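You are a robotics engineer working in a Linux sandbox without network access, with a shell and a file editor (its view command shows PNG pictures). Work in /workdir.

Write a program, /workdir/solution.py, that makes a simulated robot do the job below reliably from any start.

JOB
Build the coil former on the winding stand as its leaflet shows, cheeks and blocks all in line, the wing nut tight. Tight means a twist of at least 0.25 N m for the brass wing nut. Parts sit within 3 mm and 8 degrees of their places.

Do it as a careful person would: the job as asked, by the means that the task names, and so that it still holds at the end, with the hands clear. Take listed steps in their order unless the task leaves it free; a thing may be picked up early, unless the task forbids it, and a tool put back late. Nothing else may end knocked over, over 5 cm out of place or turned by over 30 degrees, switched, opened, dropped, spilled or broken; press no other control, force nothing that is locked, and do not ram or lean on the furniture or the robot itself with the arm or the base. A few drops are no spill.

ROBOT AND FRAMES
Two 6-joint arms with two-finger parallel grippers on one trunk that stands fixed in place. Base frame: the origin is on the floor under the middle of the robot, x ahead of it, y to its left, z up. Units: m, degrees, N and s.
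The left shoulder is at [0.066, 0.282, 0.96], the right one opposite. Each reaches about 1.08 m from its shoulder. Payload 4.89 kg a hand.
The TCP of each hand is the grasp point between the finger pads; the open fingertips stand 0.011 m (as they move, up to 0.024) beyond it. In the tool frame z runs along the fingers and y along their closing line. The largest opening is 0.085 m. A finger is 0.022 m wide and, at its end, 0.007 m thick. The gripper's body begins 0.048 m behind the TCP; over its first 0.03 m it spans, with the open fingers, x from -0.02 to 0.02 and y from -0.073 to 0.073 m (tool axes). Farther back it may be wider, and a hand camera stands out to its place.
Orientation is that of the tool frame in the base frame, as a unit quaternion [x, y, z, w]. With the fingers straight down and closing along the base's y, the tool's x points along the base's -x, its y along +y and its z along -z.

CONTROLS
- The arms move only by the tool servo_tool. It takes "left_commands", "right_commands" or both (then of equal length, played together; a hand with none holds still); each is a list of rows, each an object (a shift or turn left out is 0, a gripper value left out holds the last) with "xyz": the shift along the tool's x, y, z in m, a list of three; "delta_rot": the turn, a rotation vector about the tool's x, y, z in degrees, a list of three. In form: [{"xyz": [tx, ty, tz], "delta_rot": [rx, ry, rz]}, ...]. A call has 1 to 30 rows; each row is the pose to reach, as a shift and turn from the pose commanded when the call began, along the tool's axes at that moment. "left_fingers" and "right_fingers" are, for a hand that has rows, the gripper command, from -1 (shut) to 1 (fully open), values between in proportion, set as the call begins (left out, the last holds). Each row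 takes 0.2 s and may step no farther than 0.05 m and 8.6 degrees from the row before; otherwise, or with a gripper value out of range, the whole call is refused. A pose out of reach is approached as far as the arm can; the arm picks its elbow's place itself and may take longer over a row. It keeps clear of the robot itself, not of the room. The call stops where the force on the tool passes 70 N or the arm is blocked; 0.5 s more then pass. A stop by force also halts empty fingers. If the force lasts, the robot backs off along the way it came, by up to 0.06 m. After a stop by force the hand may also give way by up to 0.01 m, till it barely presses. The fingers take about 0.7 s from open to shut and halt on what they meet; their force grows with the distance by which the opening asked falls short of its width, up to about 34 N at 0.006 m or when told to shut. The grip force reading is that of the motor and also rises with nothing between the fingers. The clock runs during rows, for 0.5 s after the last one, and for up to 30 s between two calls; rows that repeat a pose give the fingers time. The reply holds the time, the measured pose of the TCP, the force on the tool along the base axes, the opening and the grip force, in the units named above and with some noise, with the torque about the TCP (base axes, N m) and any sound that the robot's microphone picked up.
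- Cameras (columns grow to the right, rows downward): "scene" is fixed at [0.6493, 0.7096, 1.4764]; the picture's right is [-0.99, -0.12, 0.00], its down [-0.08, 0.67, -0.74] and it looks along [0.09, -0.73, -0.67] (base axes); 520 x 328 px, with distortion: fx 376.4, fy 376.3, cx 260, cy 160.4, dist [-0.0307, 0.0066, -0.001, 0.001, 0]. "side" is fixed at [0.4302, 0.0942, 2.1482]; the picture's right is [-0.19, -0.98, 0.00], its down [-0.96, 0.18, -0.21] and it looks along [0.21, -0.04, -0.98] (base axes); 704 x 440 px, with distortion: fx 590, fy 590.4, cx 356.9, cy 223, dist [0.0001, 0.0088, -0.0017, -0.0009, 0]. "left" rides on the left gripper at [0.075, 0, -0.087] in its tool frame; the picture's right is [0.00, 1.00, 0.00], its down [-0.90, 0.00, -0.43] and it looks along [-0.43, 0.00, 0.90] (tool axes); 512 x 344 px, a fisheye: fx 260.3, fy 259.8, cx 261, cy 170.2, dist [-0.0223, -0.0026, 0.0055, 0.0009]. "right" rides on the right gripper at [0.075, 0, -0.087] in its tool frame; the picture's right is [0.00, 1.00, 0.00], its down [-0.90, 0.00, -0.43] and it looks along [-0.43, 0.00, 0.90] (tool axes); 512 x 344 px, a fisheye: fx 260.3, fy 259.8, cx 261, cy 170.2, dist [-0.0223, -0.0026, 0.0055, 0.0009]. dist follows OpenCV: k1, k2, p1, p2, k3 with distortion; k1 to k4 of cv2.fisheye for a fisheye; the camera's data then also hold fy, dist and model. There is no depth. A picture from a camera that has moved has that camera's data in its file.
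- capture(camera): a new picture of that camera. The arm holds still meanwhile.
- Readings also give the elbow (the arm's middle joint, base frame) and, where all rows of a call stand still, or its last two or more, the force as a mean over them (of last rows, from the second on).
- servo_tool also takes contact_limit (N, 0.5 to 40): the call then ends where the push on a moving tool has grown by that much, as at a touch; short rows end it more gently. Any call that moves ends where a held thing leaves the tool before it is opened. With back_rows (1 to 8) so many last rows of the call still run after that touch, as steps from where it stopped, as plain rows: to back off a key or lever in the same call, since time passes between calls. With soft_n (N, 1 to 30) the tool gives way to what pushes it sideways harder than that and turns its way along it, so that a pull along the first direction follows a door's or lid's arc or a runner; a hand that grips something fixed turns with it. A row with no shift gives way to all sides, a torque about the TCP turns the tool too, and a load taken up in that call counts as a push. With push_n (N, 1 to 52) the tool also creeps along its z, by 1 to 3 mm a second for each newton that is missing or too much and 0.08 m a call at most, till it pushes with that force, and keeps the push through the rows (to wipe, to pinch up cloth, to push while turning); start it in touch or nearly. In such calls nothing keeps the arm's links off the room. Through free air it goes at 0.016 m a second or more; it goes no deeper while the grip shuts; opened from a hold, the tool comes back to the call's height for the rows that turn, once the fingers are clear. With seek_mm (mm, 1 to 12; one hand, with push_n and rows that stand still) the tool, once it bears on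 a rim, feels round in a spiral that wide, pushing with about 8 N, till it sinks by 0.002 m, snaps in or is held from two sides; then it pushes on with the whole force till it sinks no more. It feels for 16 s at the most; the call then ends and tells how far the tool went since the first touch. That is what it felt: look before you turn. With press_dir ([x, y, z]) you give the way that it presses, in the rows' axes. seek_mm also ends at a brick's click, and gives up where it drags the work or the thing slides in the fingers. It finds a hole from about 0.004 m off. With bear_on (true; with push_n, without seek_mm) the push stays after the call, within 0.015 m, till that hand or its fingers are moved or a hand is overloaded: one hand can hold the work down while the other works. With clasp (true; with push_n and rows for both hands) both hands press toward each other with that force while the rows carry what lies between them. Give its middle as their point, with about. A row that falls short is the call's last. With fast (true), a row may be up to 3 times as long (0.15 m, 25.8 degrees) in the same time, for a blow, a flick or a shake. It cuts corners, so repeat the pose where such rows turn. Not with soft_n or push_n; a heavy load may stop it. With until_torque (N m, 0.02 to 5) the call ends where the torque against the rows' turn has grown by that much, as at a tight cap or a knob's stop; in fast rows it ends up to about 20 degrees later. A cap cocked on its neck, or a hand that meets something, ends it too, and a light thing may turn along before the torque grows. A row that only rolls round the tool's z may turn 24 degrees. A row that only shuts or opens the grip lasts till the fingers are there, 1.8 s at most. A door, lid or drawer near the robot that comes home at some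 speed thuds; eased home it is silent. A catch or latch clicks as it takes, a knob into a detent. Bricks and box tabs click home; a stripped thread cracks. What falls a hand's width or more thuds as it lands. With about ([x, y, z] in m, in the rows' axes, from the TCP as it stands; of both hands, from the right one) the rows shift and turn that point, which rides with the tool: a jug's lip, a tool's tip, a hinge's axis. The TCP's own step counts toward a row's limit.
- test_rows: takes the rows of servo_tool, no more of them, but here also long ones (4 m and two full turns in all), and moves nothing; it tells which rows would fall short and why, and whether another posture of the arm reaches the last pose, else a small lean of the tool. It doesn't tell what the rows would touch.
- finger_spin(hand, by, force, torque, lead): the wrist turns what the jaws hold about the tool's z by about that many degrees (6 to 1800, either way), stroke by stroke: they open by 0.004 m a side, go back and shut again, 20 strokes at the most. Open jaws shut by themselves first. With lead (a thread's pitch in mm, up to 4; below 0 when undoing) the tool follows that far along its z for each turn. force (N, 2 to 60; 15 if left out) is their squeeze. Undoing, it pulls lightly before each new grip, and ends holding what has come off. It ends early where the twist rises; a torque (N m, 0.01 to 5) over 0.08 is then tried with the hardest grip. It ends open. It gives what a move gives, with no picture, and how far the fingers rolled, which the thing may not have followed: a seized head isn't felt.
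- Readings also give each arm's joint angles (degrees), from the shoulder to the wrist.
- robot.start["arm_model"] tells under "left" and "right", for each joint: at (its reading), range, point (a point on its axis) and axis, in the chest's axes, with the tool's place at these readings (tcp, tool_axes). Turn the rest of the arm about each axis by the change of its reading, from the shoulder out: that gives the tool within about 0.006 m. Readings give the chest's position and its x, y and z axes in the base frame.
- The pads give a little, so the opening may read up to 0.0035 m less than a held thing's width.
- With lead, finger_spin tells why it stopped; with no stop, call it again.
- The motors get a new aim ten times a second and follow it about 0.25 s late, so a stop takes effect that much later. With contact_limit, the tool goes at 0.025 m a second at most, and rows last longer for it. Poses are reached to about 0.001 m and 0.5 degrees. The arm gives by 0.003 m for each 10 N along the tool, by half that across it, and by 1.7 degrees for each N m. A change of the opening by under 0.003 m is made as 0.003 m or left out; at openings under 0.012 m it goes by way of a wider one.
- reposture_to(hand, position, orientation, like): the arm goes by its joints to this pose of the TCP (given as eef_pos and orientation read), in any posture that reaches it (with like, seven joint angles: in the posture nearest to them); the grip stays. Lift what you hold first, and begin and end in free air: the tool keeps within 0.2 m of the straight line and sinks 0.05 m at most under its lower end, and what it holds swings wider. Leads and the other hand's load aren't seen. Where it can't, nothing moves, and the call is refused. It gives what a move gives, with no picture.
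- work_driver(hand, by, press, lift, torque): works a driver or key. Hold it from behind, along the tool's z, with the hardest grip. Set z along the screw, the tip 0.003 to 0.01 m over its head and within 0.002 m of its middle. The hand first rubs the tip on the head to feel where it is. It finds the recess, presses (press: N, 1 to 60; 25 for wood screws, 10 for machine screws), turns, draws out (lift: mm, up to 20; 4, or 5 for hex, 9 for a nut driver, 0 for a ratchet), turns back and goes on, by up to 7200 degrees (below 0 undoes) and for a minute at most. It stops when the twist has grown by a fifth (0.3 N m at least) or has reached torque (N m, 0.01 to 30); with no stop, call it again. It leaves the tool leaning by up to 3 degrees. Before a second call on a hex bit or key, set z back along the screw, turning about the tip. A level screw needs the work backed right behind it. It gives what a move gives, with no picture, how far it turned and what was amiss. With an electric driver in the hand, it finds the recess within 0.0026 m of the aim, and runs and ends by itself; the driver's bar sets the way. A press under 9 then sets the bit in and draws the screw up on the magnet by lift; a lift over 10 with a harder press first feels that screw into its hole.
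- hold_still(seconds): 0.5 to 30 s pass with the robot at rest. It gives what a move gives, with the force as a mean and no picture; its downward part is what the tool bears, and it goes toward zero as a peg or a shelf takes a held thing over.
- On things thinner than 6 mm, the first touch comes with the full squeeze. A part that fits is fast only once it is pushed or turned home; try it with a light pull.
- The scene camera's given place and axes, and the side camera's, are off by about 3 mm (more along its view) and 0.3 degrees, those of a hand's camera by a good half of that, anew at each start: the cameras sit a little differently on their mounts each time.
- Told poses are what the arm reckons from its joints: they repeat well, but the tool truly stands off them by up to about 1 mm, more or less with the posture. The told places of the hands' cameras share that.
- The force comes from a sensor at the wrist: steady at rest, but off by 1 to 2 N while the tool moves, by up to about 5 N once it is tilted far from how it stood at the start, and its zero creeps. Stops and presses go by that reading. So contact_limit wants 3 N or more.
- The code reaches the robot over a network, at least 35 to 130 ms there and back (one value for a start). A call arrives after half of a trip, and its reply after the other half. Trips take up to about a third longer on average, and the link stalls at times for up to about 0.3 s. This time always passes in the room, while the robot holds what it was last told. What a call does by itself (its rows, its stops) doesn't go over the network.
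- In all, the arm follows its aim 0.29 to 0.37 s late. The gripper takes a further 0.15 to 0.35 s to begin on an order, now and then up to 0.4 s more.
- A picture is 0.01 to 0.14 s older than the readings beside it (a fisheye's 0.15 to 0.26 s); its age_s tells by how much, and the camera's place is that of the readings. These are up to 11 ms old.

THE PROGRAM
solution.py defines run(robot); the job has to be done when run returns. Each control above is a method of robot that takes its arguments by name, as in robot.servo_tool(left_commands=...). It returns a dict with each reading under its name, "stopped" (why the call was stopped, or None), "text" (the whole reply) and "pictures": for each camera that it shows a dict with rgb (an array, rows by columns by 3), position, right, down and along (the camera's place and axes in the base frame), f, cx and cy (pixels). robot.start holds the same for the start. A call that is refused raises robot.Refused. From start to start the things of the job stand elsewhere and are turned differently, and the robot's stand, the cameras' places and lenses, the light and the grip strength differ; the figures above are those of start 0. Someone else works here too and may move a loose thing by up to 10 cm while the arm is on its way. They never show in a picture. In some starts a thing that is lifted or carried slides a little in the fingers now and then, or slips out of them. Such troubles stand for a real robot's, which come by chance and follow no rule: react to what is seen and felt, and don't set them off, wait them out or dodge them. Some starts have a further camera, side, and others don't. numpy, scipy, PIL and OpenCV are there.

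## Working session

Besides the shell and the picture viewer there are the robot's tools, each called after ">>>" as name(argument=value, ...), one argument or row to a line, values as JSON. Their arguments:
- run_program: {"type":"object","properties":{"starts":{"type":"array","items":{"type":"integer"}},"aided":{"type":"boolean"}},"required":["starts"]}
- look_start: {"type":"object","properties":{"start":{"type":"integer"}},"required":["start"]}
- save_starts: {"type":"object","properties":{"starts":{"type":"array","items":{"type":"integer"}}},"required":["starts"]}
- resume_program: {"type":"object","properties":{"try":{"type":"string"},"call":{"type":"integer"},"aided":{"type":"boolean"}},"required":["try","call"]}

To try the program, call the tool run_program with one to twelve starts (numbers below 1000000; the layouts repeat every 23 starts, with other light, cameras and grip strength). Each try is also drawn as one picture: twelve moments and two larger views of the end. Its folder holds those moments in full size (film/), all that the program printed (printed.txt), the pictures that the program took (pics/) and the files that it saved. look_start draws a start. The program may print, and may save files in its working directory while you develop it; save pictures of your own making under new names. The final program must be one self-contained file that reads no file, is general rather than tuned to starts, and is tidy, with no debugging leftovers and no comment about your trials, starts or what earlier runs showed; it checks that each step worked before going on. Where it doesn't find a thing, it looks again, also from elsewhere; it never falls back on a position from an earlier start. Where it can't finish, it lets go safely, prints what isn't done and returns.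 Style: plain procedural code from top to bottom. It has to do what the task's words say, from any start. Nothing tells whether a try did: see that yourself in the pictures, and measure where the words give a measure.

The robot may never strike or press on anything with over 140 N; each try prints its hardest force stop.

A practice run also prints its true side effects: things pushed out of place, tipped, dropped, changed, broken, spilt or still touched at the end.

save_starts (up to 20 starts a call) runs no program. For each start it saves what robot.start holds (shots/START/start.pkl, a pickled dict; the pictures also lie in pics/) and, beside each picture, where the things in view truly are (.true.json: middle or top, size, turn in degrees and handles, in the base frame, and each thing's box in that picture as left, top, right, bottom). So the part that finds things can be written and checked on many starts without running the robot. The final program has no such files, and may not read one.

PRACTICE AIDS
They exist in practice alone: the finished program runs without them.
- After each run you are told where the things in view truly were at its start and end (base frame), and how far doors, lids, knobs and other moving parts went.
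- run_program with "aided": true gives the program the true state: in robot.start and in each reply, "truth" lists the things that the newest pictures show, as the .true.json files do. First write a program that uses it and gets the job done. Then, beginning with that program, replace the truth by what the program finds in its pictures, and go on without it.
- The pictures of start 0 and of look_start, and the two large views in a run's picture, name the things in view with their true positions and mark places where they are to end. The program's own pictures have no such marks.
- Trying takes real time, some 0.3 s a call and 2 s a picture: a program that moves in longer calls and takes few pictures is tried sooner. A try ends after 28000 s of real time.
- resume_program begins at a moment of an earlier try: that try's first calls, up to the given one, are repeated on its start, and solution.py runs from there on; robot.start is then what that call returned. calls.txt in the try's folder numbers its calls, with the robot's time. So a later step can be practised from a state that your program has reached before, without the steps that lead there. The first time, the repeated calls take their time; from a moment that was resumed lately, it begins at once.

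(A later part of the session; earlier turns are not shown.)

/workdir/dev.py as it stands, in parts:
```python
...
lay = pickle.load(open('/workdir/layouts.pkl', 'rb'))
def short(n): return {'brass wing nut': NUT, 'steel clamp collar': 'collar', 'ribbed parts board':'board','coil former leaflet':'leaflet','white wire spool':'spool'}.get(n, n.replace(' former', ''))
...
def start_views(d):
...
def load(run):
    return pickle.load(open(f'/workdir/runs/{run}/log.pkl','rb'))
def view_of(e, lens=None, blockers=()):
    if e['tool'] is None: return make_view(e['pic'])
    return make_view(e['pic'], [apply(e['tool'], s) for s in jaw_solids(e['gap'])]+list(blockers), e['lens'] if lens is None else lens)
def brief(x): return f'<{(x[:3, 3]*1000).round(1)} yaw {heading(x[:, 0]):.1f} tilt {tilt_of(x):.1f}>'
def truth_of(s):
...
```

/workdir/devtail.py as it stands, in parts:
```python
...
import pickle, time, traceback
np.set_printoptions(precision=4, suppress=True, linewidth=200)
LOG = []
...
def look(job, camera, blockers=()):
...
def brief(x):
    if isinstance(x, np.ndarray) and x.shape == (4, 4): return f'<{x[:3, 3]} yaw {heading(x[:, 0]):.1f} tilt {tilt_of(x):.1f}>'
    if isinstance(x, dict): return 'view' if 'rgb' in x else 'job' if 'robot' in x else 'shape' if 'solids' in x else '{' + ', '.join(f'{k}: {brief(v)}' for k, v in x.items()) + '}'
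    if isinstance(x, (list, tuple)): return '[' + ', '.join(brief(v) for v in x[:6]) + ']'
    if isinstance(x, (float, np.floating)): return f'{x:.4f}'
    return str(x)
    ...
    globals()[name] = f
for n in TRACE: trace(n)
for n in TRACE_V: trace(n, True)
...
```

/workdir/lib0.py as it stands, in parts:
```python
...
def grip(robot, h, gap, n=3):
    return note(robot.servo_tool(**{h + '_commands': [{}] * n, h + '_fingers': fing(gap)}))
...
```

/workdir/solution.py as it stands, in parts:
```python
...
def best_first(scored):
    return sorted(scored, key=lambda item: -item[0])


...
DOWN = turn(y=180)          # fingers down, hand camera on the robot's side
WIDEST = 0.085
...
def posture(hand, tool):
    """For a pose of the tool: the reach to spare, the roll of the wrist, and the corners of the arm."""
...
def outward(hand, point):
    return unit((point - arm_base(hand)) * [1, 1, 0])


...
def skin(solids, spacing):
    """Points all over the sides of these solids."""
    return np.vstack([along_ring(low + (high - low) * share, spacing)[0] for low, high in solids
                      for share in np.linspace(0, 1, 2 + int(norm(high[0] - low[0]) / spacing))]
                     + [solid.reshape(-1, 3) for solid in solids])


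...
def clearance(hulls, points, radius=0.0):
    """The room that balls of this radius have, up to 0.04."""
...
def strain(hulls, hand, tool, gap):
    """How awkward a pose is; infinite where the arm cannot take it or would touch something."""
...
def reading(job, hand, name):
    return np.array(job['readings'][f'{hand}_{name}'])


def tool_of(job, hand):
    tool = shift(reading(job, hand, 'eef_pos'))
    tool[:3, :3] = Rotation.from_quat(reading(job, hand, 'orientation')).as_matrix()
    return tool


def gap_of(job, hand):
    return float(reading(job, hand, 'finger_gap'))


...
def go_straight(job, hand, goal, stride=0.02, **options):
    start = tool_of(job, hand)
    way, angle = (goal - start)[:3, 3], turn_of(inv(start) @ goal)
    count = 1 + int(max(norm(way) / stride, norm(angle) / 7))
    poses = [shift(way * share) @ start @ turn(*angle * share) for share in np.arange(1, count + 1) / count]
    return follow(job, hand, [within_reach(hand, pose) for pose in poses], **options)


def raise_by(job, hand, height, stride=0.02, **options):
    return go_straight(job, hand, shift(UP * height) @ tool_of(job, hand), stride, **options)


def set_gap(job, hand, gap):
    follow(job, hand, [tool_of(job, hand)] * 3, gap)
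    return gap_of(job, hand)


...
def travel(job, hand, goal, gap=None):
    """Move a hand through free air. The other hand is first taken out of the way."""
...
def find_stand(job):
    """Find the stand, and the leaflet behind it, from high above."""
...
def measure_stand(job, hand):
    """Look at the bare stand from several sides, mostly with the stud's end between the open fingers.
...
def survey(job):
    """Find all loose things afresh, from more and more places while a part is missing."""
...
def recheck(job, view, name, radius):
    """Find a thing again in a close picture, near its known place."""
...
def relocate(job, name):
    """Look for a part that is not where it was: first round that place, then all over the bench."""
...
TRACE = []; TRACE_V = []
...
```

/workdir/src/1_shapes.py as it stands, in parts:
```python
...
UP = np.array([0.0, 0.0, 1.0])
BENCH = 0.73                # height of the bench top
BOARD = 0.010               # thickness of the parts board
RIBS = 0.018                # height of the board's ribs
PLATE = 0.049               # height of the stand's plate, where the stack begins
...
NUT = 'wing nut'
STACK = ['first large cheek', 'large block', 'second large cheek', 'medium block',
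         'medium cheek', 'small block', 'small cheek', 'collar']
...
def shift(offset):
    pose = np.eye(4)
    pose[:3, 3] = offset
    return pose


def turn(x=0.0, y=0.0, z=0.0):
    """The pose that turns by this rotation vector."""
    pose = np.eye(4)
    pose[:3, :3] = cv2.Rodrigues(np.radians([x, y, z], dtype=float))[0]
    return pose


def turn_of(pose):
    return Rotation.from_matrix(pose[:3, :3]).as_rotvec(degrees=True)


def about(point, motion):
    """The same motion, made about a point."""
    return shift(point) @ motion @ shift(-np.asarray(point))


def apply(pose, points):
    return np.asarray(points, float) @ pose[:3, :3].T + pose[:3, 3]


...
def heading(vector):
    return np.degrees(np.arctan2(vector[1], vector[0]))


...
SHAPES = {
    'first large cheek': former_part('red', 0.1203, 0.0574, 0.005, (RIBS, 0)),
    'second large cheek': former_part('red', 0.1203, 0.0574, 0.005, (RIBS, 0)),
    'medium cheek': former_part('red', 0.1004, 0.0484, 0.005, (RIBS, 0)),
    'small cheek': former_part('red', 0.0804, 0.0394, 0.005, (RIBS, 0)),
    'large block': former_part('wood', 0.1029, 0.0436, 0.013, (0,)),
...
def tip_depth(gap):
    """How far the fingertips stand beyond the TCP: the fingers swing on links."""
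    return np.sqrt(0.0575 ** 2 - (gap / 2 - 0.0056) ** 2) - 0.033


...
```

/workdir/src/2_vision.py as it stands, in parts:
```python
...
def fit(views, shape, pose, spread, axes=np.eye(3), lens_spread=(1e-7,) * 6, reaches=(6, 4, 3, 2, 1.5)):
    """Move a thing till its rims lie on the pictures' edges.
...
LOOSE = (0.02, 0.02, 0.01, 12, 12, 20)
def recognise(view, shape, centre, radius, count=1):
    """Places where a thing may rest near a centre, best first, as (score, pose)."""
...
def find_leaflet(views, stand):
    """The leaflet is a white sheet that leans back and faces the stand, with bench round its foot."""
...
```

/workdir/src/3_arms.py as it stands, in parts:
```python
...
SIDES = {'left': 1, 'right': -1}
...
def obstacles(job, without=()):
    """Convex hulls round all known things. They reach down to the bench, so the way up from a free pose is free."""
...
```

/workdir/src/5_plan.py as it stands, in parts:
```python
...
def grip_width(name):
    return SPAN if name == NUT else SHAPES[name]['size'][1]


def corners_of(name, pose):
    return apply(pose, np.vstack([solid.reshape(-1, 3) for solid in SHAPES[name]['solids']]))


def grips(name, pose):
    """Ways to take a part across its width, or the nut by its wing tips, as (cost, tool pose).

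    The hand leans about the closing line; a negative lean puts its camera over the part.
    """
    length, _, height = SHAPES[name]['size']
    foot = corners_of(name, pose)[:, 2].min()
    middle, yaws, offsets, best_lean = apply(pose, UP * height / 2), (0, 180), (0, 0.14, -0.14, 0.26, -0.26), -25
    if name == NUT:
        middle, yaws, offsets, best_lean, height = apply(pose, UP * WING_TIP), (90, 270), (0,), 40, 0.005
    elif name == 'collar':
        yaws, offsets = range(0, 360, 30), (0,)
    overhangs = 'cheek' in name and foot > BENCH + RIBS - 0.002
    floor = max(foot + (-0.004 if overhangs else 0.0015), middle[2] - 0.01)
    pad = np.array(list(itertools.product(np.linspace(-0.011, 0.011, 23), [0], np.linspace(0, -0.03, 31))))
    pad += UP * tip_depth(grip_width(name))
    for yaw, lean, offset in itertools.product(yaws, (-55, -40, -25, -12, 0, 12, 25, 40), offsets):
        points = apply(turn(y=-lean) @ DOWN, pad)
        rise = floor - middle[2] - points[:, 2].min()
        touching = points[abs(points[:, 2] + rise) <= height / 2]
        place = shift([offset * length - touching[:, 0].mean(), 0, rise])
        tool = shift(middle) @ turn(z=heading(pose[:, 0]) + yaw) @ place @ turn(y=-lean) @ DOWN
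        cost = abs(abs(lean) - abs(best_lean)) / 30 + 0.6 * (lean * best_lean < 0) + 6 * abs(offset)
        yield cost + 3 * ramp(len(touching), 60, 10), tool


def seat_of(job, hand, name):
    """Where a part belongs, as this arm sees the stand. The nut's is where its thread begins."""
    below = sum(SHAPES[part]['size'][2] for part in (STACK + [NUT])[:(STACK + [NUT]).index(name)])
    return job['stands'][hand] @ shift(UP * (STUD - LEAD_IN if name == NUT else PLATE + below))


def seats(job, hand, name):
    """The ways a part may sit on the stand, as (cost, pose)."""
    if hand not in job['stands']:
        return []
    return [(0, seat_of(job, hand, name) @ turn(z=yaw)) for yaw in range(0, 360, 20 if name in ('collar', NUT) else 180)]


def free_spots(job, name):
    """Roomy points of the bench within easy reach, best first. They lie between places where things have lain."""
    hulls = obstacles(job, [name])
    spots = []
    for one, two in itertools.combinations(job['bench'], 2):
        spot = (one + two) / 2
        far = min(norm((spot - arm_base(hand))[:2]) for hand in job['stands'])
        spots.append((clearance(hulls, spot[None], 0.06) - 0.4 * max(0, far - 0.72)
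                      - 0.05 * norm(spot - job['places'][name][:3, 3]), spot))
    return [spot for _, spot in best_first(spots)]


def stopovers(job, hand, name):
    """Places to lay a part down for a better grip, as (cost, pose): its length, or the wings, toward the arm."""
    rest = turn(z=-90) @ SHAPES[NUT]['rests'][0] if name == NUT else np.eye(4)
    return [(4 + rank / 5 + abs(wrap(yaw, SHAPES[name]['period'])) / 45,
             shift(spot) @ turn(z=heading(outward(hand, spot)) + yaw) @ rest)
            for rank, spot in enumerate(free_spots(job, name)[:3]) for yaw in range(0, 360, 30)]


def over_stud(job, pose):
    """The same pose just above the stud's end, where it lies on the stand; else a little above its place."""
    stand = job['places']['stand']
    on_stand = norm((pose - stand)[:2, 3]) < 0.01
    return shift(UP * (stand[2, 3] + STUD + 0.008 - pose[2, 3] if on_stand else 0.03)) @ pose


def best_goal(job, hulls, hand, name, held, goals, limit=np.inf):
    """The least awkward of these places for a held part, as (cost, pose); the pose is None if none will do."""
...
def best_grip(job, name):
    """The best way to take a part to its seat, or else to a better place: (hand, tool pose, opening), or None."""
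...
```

```bash
cd /workdir && cat > t.py <<'E'
exec(open('dev.py').read())
for s in (4,6,8,20):
    job=pickle.load(open(f'runs/010_start{s}/job.pkl','rb')); tr=truth_of(s); L=load(f'010_start{s}')
    print(s,[(n[:9],(1000*(apply(p,UP*SHAPES[n]['size'][2]/2)-tr[n])).round().tolist()) for n,p in job['places'].items() if n in STACK+[NUT]])
    vs=[view_of(e,job['lenses'][e['camera']]) for e in L[4:]]
    sc,p,_=fit(vs,SHAPES['board'],job['places']['board'],LOOSE); print('  board',sc,brief(p))
# jobs for all layouts from truth
jobs={}
for s in range(23):
    d=pickle.load(open(f'shots/{s}/start.pkl','rb')); v=start_views(d)
    st=recognise(v['side'],SHAPES['stand'],lay[s][0],.05,1)[0][1]
    P={'stand':st,'leaflet':find_leaflet(list(v.values()),st)[1]}
    for t in lay[s][2]:
        n=short(t['name'])
        if n=='large cheek': n='second large cheek' if 'first large cheek' in P else 'first large cheek'
        if n in STACK+[NUT]: P[n]=shift(t['centre'])@turn(z=t['yaw'])@turn(x=t['tilt'])@shift(-UP*SHAPES[n]['size'][2]/2)
    c=np.mean([p[:3,3] for k,p in P.items() if 'cheek' in k],axis=0); c[2]=BENCH
    P['board']=shift(c)@turn(z=heading(P['first large cheek'][:,0])+2)
    R=turn(z=round(lay[s][1]/90)*90-90)
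    for n,p in {'blue carton':(.73,-.47),'red carton':(.88,-.5),'spool':(1.15,-.28)}.items(): P[n]=shift(st[:3,3]+apply(inv(R),[p[0]-.85,p[1]-.01,0]))
    jobs[s]=dict(places=P,stands={h:st for h in SIDES},readings={k:x for k,x in d.items() if k!='pictures'},held=None,mounted=[],bench=[p[:3,3]*[1,1,0]+UP*BENCH for n,p in P.items()])
pickle.dump(jobs,open('jobs.pkl','wb'))
E
python3 t.py; cat > t_plan.py <<'E'
exec(open('dev.py').read())
jobs=pickle.load(open('jobs.pkl','rb'))
for s,job in jobs.items():
    line=''; t=time.time()
    for n in STACK+[NUT]:
        b=best_grip(job,n)
        if b is None: line+=' |   NONE    '
        else:
            h,T,g=b; held=inv(T)@job['places'][n]; hl=obstacles(job,[n])
            c,goal=best_goal(job,hl,h,n,held,seats(job,h,n))
            line+=f" | {h[0]}{np.degrees(np.arcsin(-T[2,0])):4.0f}{'t' if g<grip_width(n)+.01 else ' '}{held[0,3]*1000:3.0f} {c:3.1f}"
        job['places'][n]=seat_of(job,'left',n)
    print(f'{s:2}',line,round(time.time()-t))
E
python3 t_plan.py
```

```text
4 [('first lar', [-164.0, -102.0, 1.0]), ('small che', [-2.0, -1.0, 0.0]), ('second la', [163.0, 107.0, 1.0]), ('medium ch', [-1.0, 2.0, 1.0]), ('medium bl', [-1.0, 1.0, 1.0]), ('large blo', [0.0, 0.0, 1.0]), ('small blo', [-1.0, 4.0, 1.0]), ('collar', [-1.0, 3.0, 0.0]), ('wing nut', [-0.0, 3.0, -0.0])]
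  board 0.6774719016484116 <[849.4 156.8 728.7] yaw -1.9 tilt 0.7>
6 [('small che', [-1.0, -6.0, 0.0]), ('first lar', [-102.0, -170.0, 0.0]), ('second la', [101.0, 164.0, 1.0]), ('medium ch', [-0.0, -0.0, 1.0]), ('collar', [2.0, -1.0, 0.0]), ('large blo', [3.0, -2.0, 1.0]), ('medium bl', [2.0, -3.0, 1.0]), ('small blo', [2.0, -2.0, 1.0]), ('wing nut', [-1.0, 2.0, -0.0])]
  board 0.762990803512032 <[812.8 245.4 726. ] yaw 23.5 tilt 0.2>
8 [('first lar', [-130.0, -139.0, 0.0]), ('second la', [132.0, 145.0, 1.0]), ('small che', [-1.0, -2.0, 0.0]), ('medium ch', [1.0, 1.0, 0.0]), ('large blo', [2.0, 3.0, 1.0]), ('small blo', [0.0, 0.0, 1.0]), ('wing nut', [0.0, -1.0, -0.0]), ('medium bl', [1.0, -2.0, 1.0]), ('collar', [2.0, 0.0, 0.0])]
  board 0.6660134394472548 <[771.4 144.7 727.1] yaw 12.8 tilt 0.8>
20 [('small che', [3.0, -0.0, 1.0]), ('first lar', [59.0, -186.0, 1.0]), ('collar', [2.0, -0.0, 0.0]), ('medium bl', [1.0, -1.0, 1.0]), ('second la', [-63.0, 182.0, 1.0]), ('wing nut', [2.0, -2.0, -0.0]), ('medium ch', [-1.0, -1.0, 1.0]), ('small blo', [2.0, -1.0, 1.0]), ('large blo', [2.0, 0.0, 1.0])]
  board 0.6803261770912821 <[410.5  45.5 726.7] yaw 74.0 tilt 0.6>
 0  | l  40   7 0.1 | r -25  -6 2.2 | l -25  -4 0.3 | l -25  -6 2.4 | l -25  -4 0.1 | r  12   3 2.6 | l -12  -0 0.1 | l -25  -7 2.6 | r  40 -11 0.1 5
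 1  | l  40   7 0.1 | l -25  -6 2.2 | l -25  -4 0.3 | r  25   6 2.3 | l -25  -4 0.1 | r -25  -6 2.7 | r -25  -4 0.1 | l -25  -7 2.6 | r  12 -19 1.9 4
 2  | l  40   7 0.1 | l -25  -6 2.2 | l -25  -4 0.3 | r -12  -3 2.3 | l -25  -4 0.1 | r -25  -6 2.7 | l  25   4 0.1 | l -25  -7 2.7 | r  40 -11 0.1 5
 3  | l -40  -7 0.0 | r -25  -6 2.1 | l -25  -4 0.2 |   NONE     | l -25  -4 0.0 | l -25  -6 2.6 | l -25  -4 0.0 | l -25  -7 2.6 |   NONE     5
 4  | l  40   7 0.1 | r -25  -6 2.1 | l -25  -4 0.3 | r -25  -6 2.4 | l -25  -4 0.1 | l -25  -6 2.7 | l  25   4 0.1 |   NONE     | r -40  11 0.0 2
 5  | l -40  -7 0.1 | r -25  -6 2.2 | l -25  -4 0.3 | l -25  14 2.4 | l -25  -4 0.1 | l -25  -6 2.7 | l -25  -4 0.1 | l -25  -7 2.6 | r  40 -11 0.1 4
 6  | l  40   7 0.1 | r -25  -6 2.2 | l -25  -4 0.3 |   NONE     | l -25  -4 0.1 | r -25  -6 2.7 | l -25  -4 0.1 | l -25  -7 2.6 | r  40 -11 0.1 5
 7  | l  40   7 0.1 | r -25  -6 2.2 | l -25  -4 0.3 | l -25  -6 2.4 | l -25  -4 0.1 | r -40 -11 2.8 | l -12  -0 0.1 | r -25  -7 2.7 | r  40 -11 0.1 2
 8  | l  40   7 0.1 | r -25  -6 2.2 | l -25  -4 0.3 | r -25  -6 2.4 | l -25  -4 0.1 | l -40   2 2.8 | l -25  -4 0.1 | r -40 -11 2.8 | r  40 -11 0.1 2
 9  | l  40   7 0.1 | r -25  -6 2.1 | l -25  -4 0.4 | r -40t  6 2.5 | l -25  -4 0.1 | r -25  -6 2.7 | r  25   4 0.1 | r -25  -7 2.6 | r  40 -11 0.1 5
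10  | l  40   7 0.1 | r -25  -6 2.2 | l -25  -4 0.3 | l -12  -3 2.3 | l -25  -4 0.1 | r -25  -6 2.7 | l   0   0 0.1 | l -25  -7 2.6 | r -25  17 1.0 6
11  | l  40   7 0.1 | r -25  -6 2.2 | l -25  -4 0.3 | r -25  -6 2.4 | l -25  -4 0.1 | l -25  -6 2.7 | l   0   0 0.1 | r -25  -7 2.7 | r  40 -11 0.1 4
12  | l  40   7 0.1 | r  25   6 2.1 | l -25  -4 0.3 | r -25  -6 2.4 | l -25  -4 0.1 | l -25  -6 2.7 | l -12  -0 0.1 | l -25  -7 2.7 | r  40 -11 0.1 5
13  | l  40   7 0.1 | l -25  -6 2.2 | l -25  -4 0.3 | l -25  -6 2.4 | l -25  -4 0.1 | r -25  -6 2.7 | l -12  -0 0.1 | r -25  -7 2.7 | r  40 -11 0.1 4
14  | l  40   7 0.1 | r -25  -6 2.2 | l -25  -4 0.3 | r -25  -6 2.4 | l -25  -4 0.1 | r -25  -6 2.7 | l -25 -14 0.1 | r -25  -7 2.6 | r  40 -11 0.1 3
15  | l  40   7 0.1 | r -25  -6 2.7 | l -25  -4 0.5 | r -25  -6 3.0 | l -25  -4 0.3 | l -25  -6 2.9 | l  25   4 0.3 | l -25  -7 2.7 | r  40 -11 0.1 4
16  | l  40   7 0.1 | r -25  -6 2.2 | r -25  -4 0.3 | r -12  -3 2.3 | r -25  -4 0.1 | r -25  -6 2.7 | r -25  -4 0.1 | r -25  -7 2.6 | r  40 -11 0.1 4
17  | l  40   7 0.1 | r -25  -6 2.2 | l -25  -4 0.3 |   NONE     | l -25  -4 0.1 | r -12  -3 2.6 | l  25   4 0.1 | r -25  -7 2.6 | r  40 -11 0.1 4
18  | l  40   7 0.1 | r  25   6 2.1 | l -25  -4 0.4 | r -12 -14 2.3 | r -25  -4 0.1 | r -25  -6 2.7 | l  25   4 0.2 | r -25  -7 2.6 | r  40 -11 0.1 4
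19  | l -25  11 0.1 | l -25  -6 2.2 | l -25  -4 0.3 | r -25  -6 2.4 | l -25  -4 0.1 | r -25  -6 2.7 | l -25  -4 0.1 | l -25  -7 2.6 | r  40 -11 0.1 3
20  | l -40  -7 0.0 | l -25  -6 2.1 | l -25  -4 0.2 | l -25  -6 2.3 | l -25  -4 0.0 | l -25  -6 2.6 | l -25  -4 0.0 | l -25  -7 2.6 | r -40 -18 inf 6
21  | l  40   7 0.1 | r -40 -11 2.8 | l -25  -4 0.3 | l -25  -6 2.4 | l -25  -4 0.1 | r -40 -11 3.2 | l  25   4 0.1 | r -25  -7 2.7 | l  40 -11 0.1 3
22  | l  40   7 0.1 | r -25  -6 2.2 | l -25  -4 0.3 | r -25  14 2.4 | l -25  -4 0.1 | r -25  -6 2.7 | l -12  -0 0.1 | l -25  -7 2.6 | l  40 -11 0.1 4
```

```bash
cd /workdir && sed -i 's/^BOARD = 0.010 /BOARD = 0.007 /' src/1_shapes.py && python3 - <<'E'
s=open('/workdir/src/5_plan.py').read()
s=s.replace("(-55, -40, -25, -12, 0, 12, 25, 40)","(-48, -40, -30, -20, -10, 0, 10, 20, 30, 40)").replace("0.26, -0.26), -25","0.26, -0.26), -30")
s=s.replace("""    hulls = obstacles(job, [name])
    round_it = obstacles(job, [name, 'board']) if corners_of(name, pose)[:, 2].min() > BENCH + BOARD / 2 else hulls
""","""    hulls, round_it = obstacles(job, [name] + job['mounted']), neighbours(job, name)
""")
s=s.replace("def grips(name","""def neighbours(job, name):
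    \"\"\"The obstacles round a part, without what it rests on.\"\"\"
    raised = corners_of(name, job['places'][name])[:, 2].min() > BENCH + BOARD / 2
    return obstacles(job, [name, 'board'] if raised else [name])


def grips(name""")
s+='''def best_drag(job, name):
    """How shut fingertips can slide a part to more room and easier reach: (hand, tool pose, shift), or None."""
    pose, hulls = job['places'][name], neighbours(job, name)
    body, bench = apply(pose, skin(SHAPES[name]['solids'], 0.008)), ConvexHull(np.array(job['bench'])[:, :2]).equations
    top = np.r_[apply(pose, UP * 0.006)[:2], body[:, 2].max()]
    ways = []
    for yaw, length in itertools.product(range(0, 360, 20), (0.05, 0.09)):
        way = turn(z=yaw)[:3, 0] * length
        rooms = [clearance(hulls, body + way * share) for share in np.linspace(0, 1, 9)]
        if min(rooms[1:]) >= min(rooms[0], 0.008) and (bench @ np.r_[(top + way)[:2], 1]).max() < 0:
            ways.append((rooms[-1], way))
    least, best = np.inf, None
    for hand, yaw, lean in itertools.product(SIDES, range(0, 360, 20), (0, 20, -20, 40, -40, -50)):
        tool = shift(top) @ turn(z=yaw) @ turn(y=-lean) @ DOWN @ shift([-0.011 * np.sign(lean), 0, -tip_depth(0)])
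        cost = abs(lean) / 40 + abs(posture(hand, tool)[1]) / 500 + strain(hulls, hand, tool, 0)
        for gain, way in best_first((60 * room - 20 * way @ outward(hand, top), way) for room, way in ways):
            if cost - gain < least and strain(hulls, hand, shift(way) @ tool, 0) < 2:
                least, best = cost - gain, (hand, tool, way)
    return best


'''
open('/workdir/src/5_plan.py','w').write(s)
E
cat > src/6_job.py <<'E'
# ---------------------------------------------------------------- handling the parts

def settle_at(job, hand, goal):
    """Take out what is left of the arm's error after a long move."""
    for _ in range(3):
        if norm((goal - tool_of(job, hand))[:2, 3]) > 0.0003:
            go_straight(job, hand, goal)


def feel_to(job, hand, goal, stride=0.002):
    """Move slowly, and stop at a touch. Returns how far above the goal the hand stayed."""
    go_straight(job, hand, goal, stride, contact_limit=4)
    return (tool_of(job, hand) - goal)[2, 3]


def drag(job, name):
    """Slide a part that no grip can take by pressing the shut fingertips on it."""
    plan = best_drag(job, name)
    if plan is None:
        raise RuntimeError(f'no hand can get at the {name}')
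    hand, tool, way = plan
    before = job['places'][name]
    travel(job, hand, shift(UP * 0.04) @ tool, WIDEST)
    if recheck(job, look(job, hand), name, 0.03) and norm((job['places'][name] - before)[:2, 3]) < 0.01:
        tool = shift((job['places'][name] - before)[:3, 3]) @ tool
        go_straight(job, hand, shift(UP * 0.02) @ tool)
        set_gap(job, hand, 0)
        if abs(feel_to(job, hand, shift(UP * -0.006) @ tool, 0.0012) - 0.005) < 0.004:
            tool = tool_of(job, hand)
            go_straight(job, hand, shift(way) @ tool, 0.004, push_n=6, press_dir=(-tool[2, :3]).tolist())
            job['places'][name] = shift(way) @ job['places'][name]
        raise_by(job, hand, 0.04, 0.01)
    relocate(job, name)


def approach(job, name):
    """Bring a hand over a part, and see that it lies there still. Returns the grip to use, or None."""
    plan = best_grip(job, name)
    if plan is None:
        drag(job, name)
        return None
    for _ in range(3):
        hand, tool, gap = plan
        travel(job, hand, shift(UP * 0.035) @ tool, gap)
        if not recheck(job, look(job, hand), name, 0.03):
            break
        plan = best_grip(job, name)
        if plan is None:
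            break
        change = inv(tool) @ plan[1]
        if plan[0] == hand and norm(change[:3, 3]) < 0.012 and norm(turn_of(change)) < 12:
            return plan
    relocate(job, name)
    return None


def pick(job, name):
    """Take a part. Returns the hand that holds it, or None."""
    plan = approach(job, name)
    if plan is None:
        return None
    hand, tool, gap = plan
    go_straight(job, hand, shift(UP * 0.025) @ tool, gap=gap)
    if feel_to(job, hand, tool, 0.003) < 0.004:
        job['held'] = name, inv(tool_of(job, hand)) @ job['places'][name]
        if abs(set_gap(job, hand, 0) - grip_width(name)) < 0.004:
            raise_by(job, hand, 0.03, 0.008)
            job['places'].pop(name)
            return hand
        set_gap(job, hand, gap)
    job['held'] = None
    raise_by(job, hand, 0.04, 0.01)
    relocate(job, name)
    return None


def inspect_grip(job, hand):
    """See how the held part sits in the fingers; it may have slid. False if it is not there."""
    name, held = job['held']
    if gap_of(job, hand) < 0.003:
        return False
    view, tool = look(job, hand), tool_of(job, hand)
    pad = UP * (tip_depth(grip_width(name)) - 0.006)
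    fits = []
    for x, z, angle in itertools.product((0, 0.006, -0.006), (0, 0.005), (0, 12, -12)):
        guess = tool @ shift([x, 0, z]) @ about(pad, turn(y=angle)) @ held
        fits.append(fit([view], SHAPES[name], guess, (0.005, 0.001, 0.002, 1, 5, 2), tool[:3, :3],
                        reaches=(10, 7, 5, 3, 2, 1.5))[:2])
        if fits[-1][0] > 0.8:
            break
    seen, pose = best_first(fits)[0]
    job['held'] = name, inv(tool) @ pose
    print(f'  {name}: seen {seen:.2f} n {len(fits)} change', (job['held'][1] - held)[:3, 3] * 1000, turn_of(job['held'][1] @ inv(held)), 'y', job['held'][1][1, 3] * 1000)  # DEV
    return seen > 0.4


def let_go(job, hand):
    """Open the fingers and lift them clear of the part."""
    name, held = job['held']
    job['places'][name], job['held'] = tool_of(job, hand) @ held, None
    set_gap(job, hand, gap_of(job, hand) + 0.014)
    raise_by(job, hand, (over_stud(job, job['places'][name]) - job['places'][name])[2, 3] + 0.02, 0.012)


def thread_on(job, hand, seat):
    """Lower the held part over the stud onto its seat. True once it is there."""
    name = job['held'][0]
    for _ in range(3):
        if not inspect_grip(job, hand):
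            return False
        tool = seat @ inv(job['held'][1])
        hover = over_stud(job, seat) @ inv(job['held'][1])
        go_straight(job, hand, shift(UP * -0.003) @ hover)
        settle_at(job, hand, shift(UP * -0.003) @ hover)
        free = reading(job, hand, 'force')
        if name not in ('collar', NUT, 'small cheek'):  # DEV
            feel_to(job, hand, shift(UP * 0.003) @ tool, 0.0012)  # DEV
            print('  on arbor', (tool_of(job, hand) - tool)[:3, 3] * 1000, reading(job, hand, 'force') - free)  # DEV
        short = feel_to(job, hand, shift(UP * -0.004) @ tool, 0.0012) - 0.004
        print('  stop', (tool_of(job, hand) - tool)[:3, 3] * 1000, reading(job, hand, 'force') - free)  # DEV
        if short < 0.0025:
            return True
        go_straight(job, hand, hover, 0.004)
    return False


def mount(job, name):
    """Bring a part to its seat on the stand, by way of the bench where it needs another grip."""
    for _ in range(10):
        if name not in job['places']:
            relocate(job, name)
        hand = pick(job, name)
        if hand is None:
            continue
        goals = seats(job, hand, name) + stopovers(job, hand, name, tool_of(job, hand))
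        goal = best_goal(job, obstacles(job, job['mounted']), hand, *job['held'], goals)[1]
        travel(job, hand, shift(UP * 0.008) @ over_stud(job, goal) @ inv(job['held'][1]))
        if goal[2, 3] < BENCH + PLATE / 2:
            feel_to(job, hand, shift(UP * -0.002) @ goal @ inv(job['held'][1]))
            let_go(job, hand)
        elif thread_on(job, hand, goal):
            let_go(job, hand)
            job['mounted'].append(name)
            return
        else:
            raise RuntimeError('could not thread')
    raise RuntimeError(f'the {name} would not go onto the stand')


def run(robot):
    job = {'robot': robot, 'readings': dict(robot.start), 'places': {}, 'stands': {}, 'held': None, 'working': None, 'mounted': [],
           'lenses': {hand: np.eye(4) for hand in SIDES}}
    find_stand(job)
    for hand in SIDES:
        measure_stand(job, hand)
    survey(job)
    job['bench'] = [pose[:3, 3] * [1, 1, 0] + UP * BENCH for pose in job['places'].values()]
    for name in STACK + [NUT]:
        mount(job, name)
    look(job, job['working'])
E
python3 - <<'E'
s=open('/workdir/src/5_plan.py').read()
s=s.replace("def free_spots(job, name):","def free_spots(job, name, near):").replace("norm(spot - job['places'][name][:3, 3])","norm(spot - near[:3, 3])")
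s=s.replace("def stopovers(job, hand, name):","def stopovers(job, hand, name, near):").replace("free_spots(job, name)[:3]","free_spots(job, name, near)[:3]").replace("stopovers(job, hand, name)\n","stopovers(job, hand, name, pose)\n")
open('/workdir/src/5_plan.py','w').write(s)
s=open('/workdir/devtail.py').read()
s=s.replace("for n in TRACE:","TRACE = ['best_grip', 'best_drag', 'recheck', 'pick', 'inspect_grip', 'mount', 'survey', 'relocate']; TRACE_V = ['thread_on', 'drag', 'feel_to', 'set_gap', 'tighten']\nfor n in TRACE:").replace("precision=4","precision=4")
s=s.replace("np.set_printoptions(precision=4,","np.set_printoptions(precision=1,").replace("f'<{x[:3, 3]} yaw","f'<{x[:3, 3] * 1000} yaw")
open('/workdir/devtail.py','w').write(s)
E
cat > build.sh <<'E'
#!/bin/bash
cd /workdir
if [ "$1" = final ]; then cat src/[0-9]*.py | grep -v '# DEV$' > solution.py; else cat src/[0-9]*.py devtail.py $1 > solution.py; fi
python3 -m py_compile solution.py && wc -l solution.py
E
chmod +x build.sh; sed -i "s/if b is None: line+=' |   NONE    '/if b is None: d=best_drag(job,n); line+=f' | DRAG {d and (d[0],round(180-tilt_of(d[1])),d[2])}'/; s/hl=obstacles(job,\[n\])/hl=obstacles(job,[n]+job['mounted'])/; s/job\['places'\]\[n\]=seat_of(job,'left',n)/job['places'][n]=seat_of(job,'left',n); job['mounted'].append(n)/" t_plan.py; python3 t_plan.py; ./build.sh
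```

```text
 0  | l  40   7 0.1 | r -30  -8 0.4 | l -30  -5 0.4 | l -30  -8 0.1 | l -30  -5 0.1 | r  10   2 0.1 | l -20  -2 0.1 | l -30  -9 0.1 | r  40 -11 0.1 1
 1  | l  40   7 0.1 | l -30  -8 0.4 | l -30  -5 0.4 | r  30   8 0.1 | l -30  -5 0.1 | r -30  -8 0.1 | r -30  -5 0.1 | r -30  -9 0.1 | r  20 -18 1.4 1
 2  | l  40   7 0.1 | l -30  -8 0.4 | l -30  -5 0.4 | r  30   8 0.1 | l -30  -5 0.1 | r -30  -8 0.1 | l  30   5 0.1 | l -30  -9 0.1 | r  40 -11 0.1 1
 3  | l -40  -7 0.0 | r -20   9 0.3 | l -30  -5 0.3 | r  30 -11 0.0 | l -30  -5 0.0 | l -30  -8 0.0 | l -30  -5 0.0 | l -30  -9 0.0 | DRAG ('right', 40, array([-0.02, -0.09,  0.  ])) 2
 4  | l  40   7 0.1 | r -30  -8 0.4 | r -30  -5 0.4 | r -30  -8 0.1 | l -30  -5 0.1 | l -30  -8 0.1 | l  30   5 0.1 | DRAG ('left', 50, array([0.01, 0.05, 0.  ])) | r -40  11 0.0 1
 5  | l -40  -7 0.1 | r -30  -8 0.4 | l -30  -5 0.4 | l -30  11 0.1 | l -30  -5 0.1 | l -30  -8 0.1 | l -30  -5 0.1 | r -30  -9 0.1 | r  40 -11 0.1 1
 6  | l  40   7 0.1 | r -30  -8 0.4 | l -30  -5 0.4 | DRAG ('right', 0, array([-0.07, -0.06,  0.  ])) | l -30  -5 0.1 | r -30  -8 0.1 | l -30  -5 0.1 | l -30  -9 0.1 | r  40 -11 0.1 2
 7  | l  40   7 0.1 | r -30  -8 0.4 | l -30  -5 0.4 | l -30  -8 0.1 | l -30  -5 0.1 | r -40 -11 0.1 | l -30  -5 0.1 | r -30  -9 0.1 | r  40 -11 0.1 1
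 8  | l  40   7 0.1 | r -30  -8 0.4 | l -30  -5 0.4 | r -30  -8 0.1 | l -30  -5 0.1 | l -48  -1 0.1 | l -30  -5 0.1 | r -48 -13 0.1 | r  40 -11 0.1 1
 9  | l  40   7 0.1 | r -30  -8 0.4 | l -30  -5 0.4 | r -48t  2 0.1 | l -30  -5 0.1 | r -30  -8 0.1 | l  30   5 0.1 | r -30  -9 0.1 | r  40 -11 0.1 1
10  | l  40   7 0.1 | r -30  -8 0.4 | l -30  -5 0.4 | l -30  -8 0.1 | l -30  -5 0.1 | r -30  -8 0.1 | l -10  -0 0.1 | l -30  -9 0.1 | r  20 -18 1.4 1
11  | l  40   7 0.1 | r -30  -8 0.4 | l -30  -5 0.4 | r -30  -8 0.1 | l -30  -5 0.1 | l -30  -8 0.1 | l  30   5 0.1 | r -30  -9 0.1 | r  40 -11 0.1 1
12  | l  40   7 0.1 | r  30   8 0.3 | l -30  -5 0.4 | r -30  -8 0.1 | l -30  -5 0.1 | l -30  -8 0.1 | l  30   5 0.1 | l -30  -9 0.1 | r  40 -11 0.1 1
13  | l  40   7 0.1 | l -30  -8 0.4 | l -30  -5 0.4 | l -30  -8 0.1 | l -30  -5 0.1 | r -30  -8 0.1 | l  30   5 0.1 | r -30  -9 0.1 | r  40 -11 0.1 1
14  | l  40   7 0.1 | r -30  -8 0.4 | l -30  -5 0.4 | r -30  -8 0.1 | l -30  -5 0.1 | r -30  -8 0.1 | r  20   2 0.1 | r -30  -9 0.1 | r  40 -11 0.1 1
15  | l  40   7 0.1 | r -30  -8 0.5 | l -30  -5 0.4 | r -30  -8 0.2 | l -30  -5 0.1 | l -30  -8 0.1 | l  30   5 0.1 | l -30  -9 0.1 | r  40 -11 0.1 1
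16  | l  40   7 0.1 | r -30  -8 0.4 | r -30  -5 0.4 | r -20  -5 0.1 | r -30  -5 0.1 | r -30  -8 0.1 | r -30  -5 0.1 | r -30  -9 0.1 | r  40 -11 0.1 1
17  | l  40   7 0.1 | r -30  -8 0.4 | l -30  -5 0.4 | DRAG ('right', 20, array([-0.07, -0.06,  0.  ])) | l -30  -5 0.1 | r -10  -2 0.1 | l  30   5 0.1 | r -30  -9 0.1 | r  40 -11 0.1 1
18  | l  40   7 0.1 | r  30   8 0.4 | l -30  -5 0.4 | r -10 -14 0.1 | l -30  -5 0.1 | r -30  -8 0.1 | l  30   5 0.1 | r -30  -9 0.1 | r  40 -11 0.1 1
19  | l -30  -5 0.7 | r -30  -8 0.4 | l -30  -5 0.4 | r -30  -8 0.1 | l -30  -5 0.1 | r -30  -8 0.1 | l -30  -5 0.1 | l -30  -9 0.1 | r  40 -11 0.1 1
20  | l -40  -7 0.0 | l -30  -8 0.3 | l -30  -5 0.3 | l -20  -5 0.0 | l -30  -5 0.0 | l -30  -8 0.0 | l -30  -5 0.0 | l -30  -9 0.0 | r -40 -18 inf 1
21  | l  40   7 0.1 | r -48 -13 0.4 | l -30  -5 0.4 | l -30  -8 0.1 | l -30  -5 0.1 | r -48 -13 0.1 | l  30t  5 0.1 | l -30  -9 0.1 | l  40 -11 0.1 1
22  | l  40   7 0.1 | r -30  -8 0.4 | l -30  -5 0.4 | r -30  11 0.1 | l -30  -5 0.1 | r -30  -8 0.1 | l  30   5 0.1 | r -30  -9 0.1 | l  40 -11 0.1 1
1129 solution.py
```

>>> run_program(
  starts=[0],
  aided=true,
)

```text
start 0: the program crashed; ended at 371 s after 169 calls; force stops 0; side effects: cf block is still touched; picture: runs/011_start0/film.png
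truly, at the start (base frame, m): large former cheek middle [0.828, 0.29, 0.75], turned 1.0 degrees; large former block middle [0.769, -0.127, 0.736], turned 180.0 degrees; large former cheek middle [0.673, 0.173, 0.75], turned 3.0 degrees; medium former block middle [0.697, 0.002, 0.736], turned 42.0 degrees; medium former cheek middle [0.669, 0.283, 0.75], turned 5.0 degrees; small former block middle [0.94, -0.088, 0.736], turned -147.0 degrees; small former cheek middle [0.833, 0.18, 0.75], turned 7.0 degrees; steel clamp collar middle [0.695, -0.225, 0.735], turned -35.0 degrees; brass wing nut middle [0.81, -0.296, 0.742], turned -75.0 degrees; blue bearing carton middle [0.73, -0.47, 0.738], turned -82.0 degrees
truly, at the end (base frame, m): large former cheek middle [0.85, 0.01, 0.8], turned -90.0 degrees; large former block middle [0.85, 0.009, 0.791], turned 90.0 degrees; large former cheek middle [0.85, 0.009, 0.782], turned 90.0 degrees; medium former block middle [0.85, 0.01, 0.809], turned -90.0 degrees; medium former cheek middle [0.85, 0.01, 0.818], turned 90.0 degrees; small former block middle [0.85, 0.007, 0.877], turned -90.0 degrees; small former cheek middle [0.833, 0.18, 0.75], turned 7.0 degrees; steel clamp collar middle [0.695, -0.225, 0.735], turned -35.0 degrees; brass wing nut middle [0.81, -0.296, 0.742], turned -75.0 degrees; ribbed parts board middle [0.751, 0.231, 0.739], turned -87.0 degrees; coil former leaflet middle [1.133, 0.092, 0.863], turned -93.0 degrees; white wire spool middle [1.15, -0.28, 0.763], turned -90.0 degrees
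truly, parts that move: brown spares mailer left inner wall turns from 90 (shut) to 0 (open) degrees: -0 at the start, -0 to -0 on the way, -0 at the end
  first large cheek: seen 0.92 n 1 change [-0.6 -0.1  0.6] [-0.2 -0.2 -0.2] y -0.32818086157593296
  on arbor [-0.3 -0.2  2.3] [0.  0.2 0.4]
  stop [ 0.2 -0.1  0.4] [-0.2 -0.1  1.3]
  large block: seen 0.99 n 1 change [0.1 1.2 0.8] [ 0.   0.2 -0.2] y 0.46193744169342743
  on arbor [-0.4  0.2  3.3] [0.2 4.3 1.1]
  stop [-0.   0.3  0.3] [-0.4  1.4  0.9]
  second large cheek: seen 0.84 n 1 change [0.7 0.1 1. ] [-0.4 -0.1 -0. ] y -0.05047681646186408
  on arbor [-0.1  0.1 31.6] [ 0.   1.  -0.1]
  stop [ 0.   0.  21.6] [ 0.   0.3 -0.1]
  second large cheek: seen 0.86 n 16 change [-0.9  0.1 -0.5] [-0.2 -0.1  0.2] y 0.04496557793121081
  on arbor [-0.1 -0.1 38. ] [-0.3  0.6  0.1]
  stop [0.  0.5 0.1] [ 0.  -0.1  0.8]
  medium block: seen 0.98 n 1 change [-0.1 -0.1  0.3] [-0.1 -0.  -0.1] y -0.1512722841240377
  on arbor [ 0.2 -0.3  2.6] [ 0.2 -0.2  0.4]
  stop [-0.4 -0.   0.9] [0.1 0.3 1.5]
  medium cheek: seen 0.96 n 1 change [-0.1 -0.2  0.8] [0.2 0.2 0.1] y -0.28851445520816643
  on arbor [ 0.6  0.1 21.1] [ 0.1 -0.2  0.1]
  stop [ 0.6  0.1 21.1] [ 0.  -0.7  0.5]
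  medium cheek: seen 0.95 n 1 change [-0.  -0.1 -0.2] [ 0.1 -0.1  0. ] y -0.4364166566401817
  on arbor [ 0.5 -0.1  3.1] [-0.1 -0.1  0.7]
  stop [ 0.2 -0.1  1. ] [ 0.  -0.4  1.5]
  small block: seen 0.86 n 1 change [-1.2  0.3  1.6] [ 0.2 -0.6 -0.1] y 0.39227160526889016
  on arbor [-0.   0.8 15.1] [0.1 1.  0.8]
  stop [-0.1  0.7 15.1] [-0.1  0.6  0.8]
  small block: seen 0.88 n 1 change [-0.4 -0.2  0.7] [-0.1 -0.4 -0.1] y 0.22549842466412784
  on arbor [ 0.6  0.3 33.1] [-0.2  1.  -0.1]
  stop [-0.1  0.4 21.5] [0.2 0.5 0.2]
  small block: seen 0.86 n 1 change [-0.1  0.   0.4] [-0.  -0.1  0.2] y 0.2555394470140637
  on arbor [ 0.3  1.3 15.3] [-0.3  1.2  1.3]
  stop [ 0.3  0.9 15.5] [-0.2  1.2  0.7]
calls 169 looks 35 real 274 cpu 20
Traceback (most recent call last):
  File "solution.py", line 1126, in run
    try: _run(Counter(robot))
         ~~~~^^^^^^^^^^^^^^^^
  File "solution.py", line 1068, in run
    mount(job, name)
    ~~~~~^^^^^^^^^^^
  File "solution.py", line 1115, in f
    try: r = g(*a, **k)
             ~^^^^^^^^^
  File "solution.py", line 1055, in mount
    raise RuntimeError('could not thread')
RuntimeError: could not thread
```

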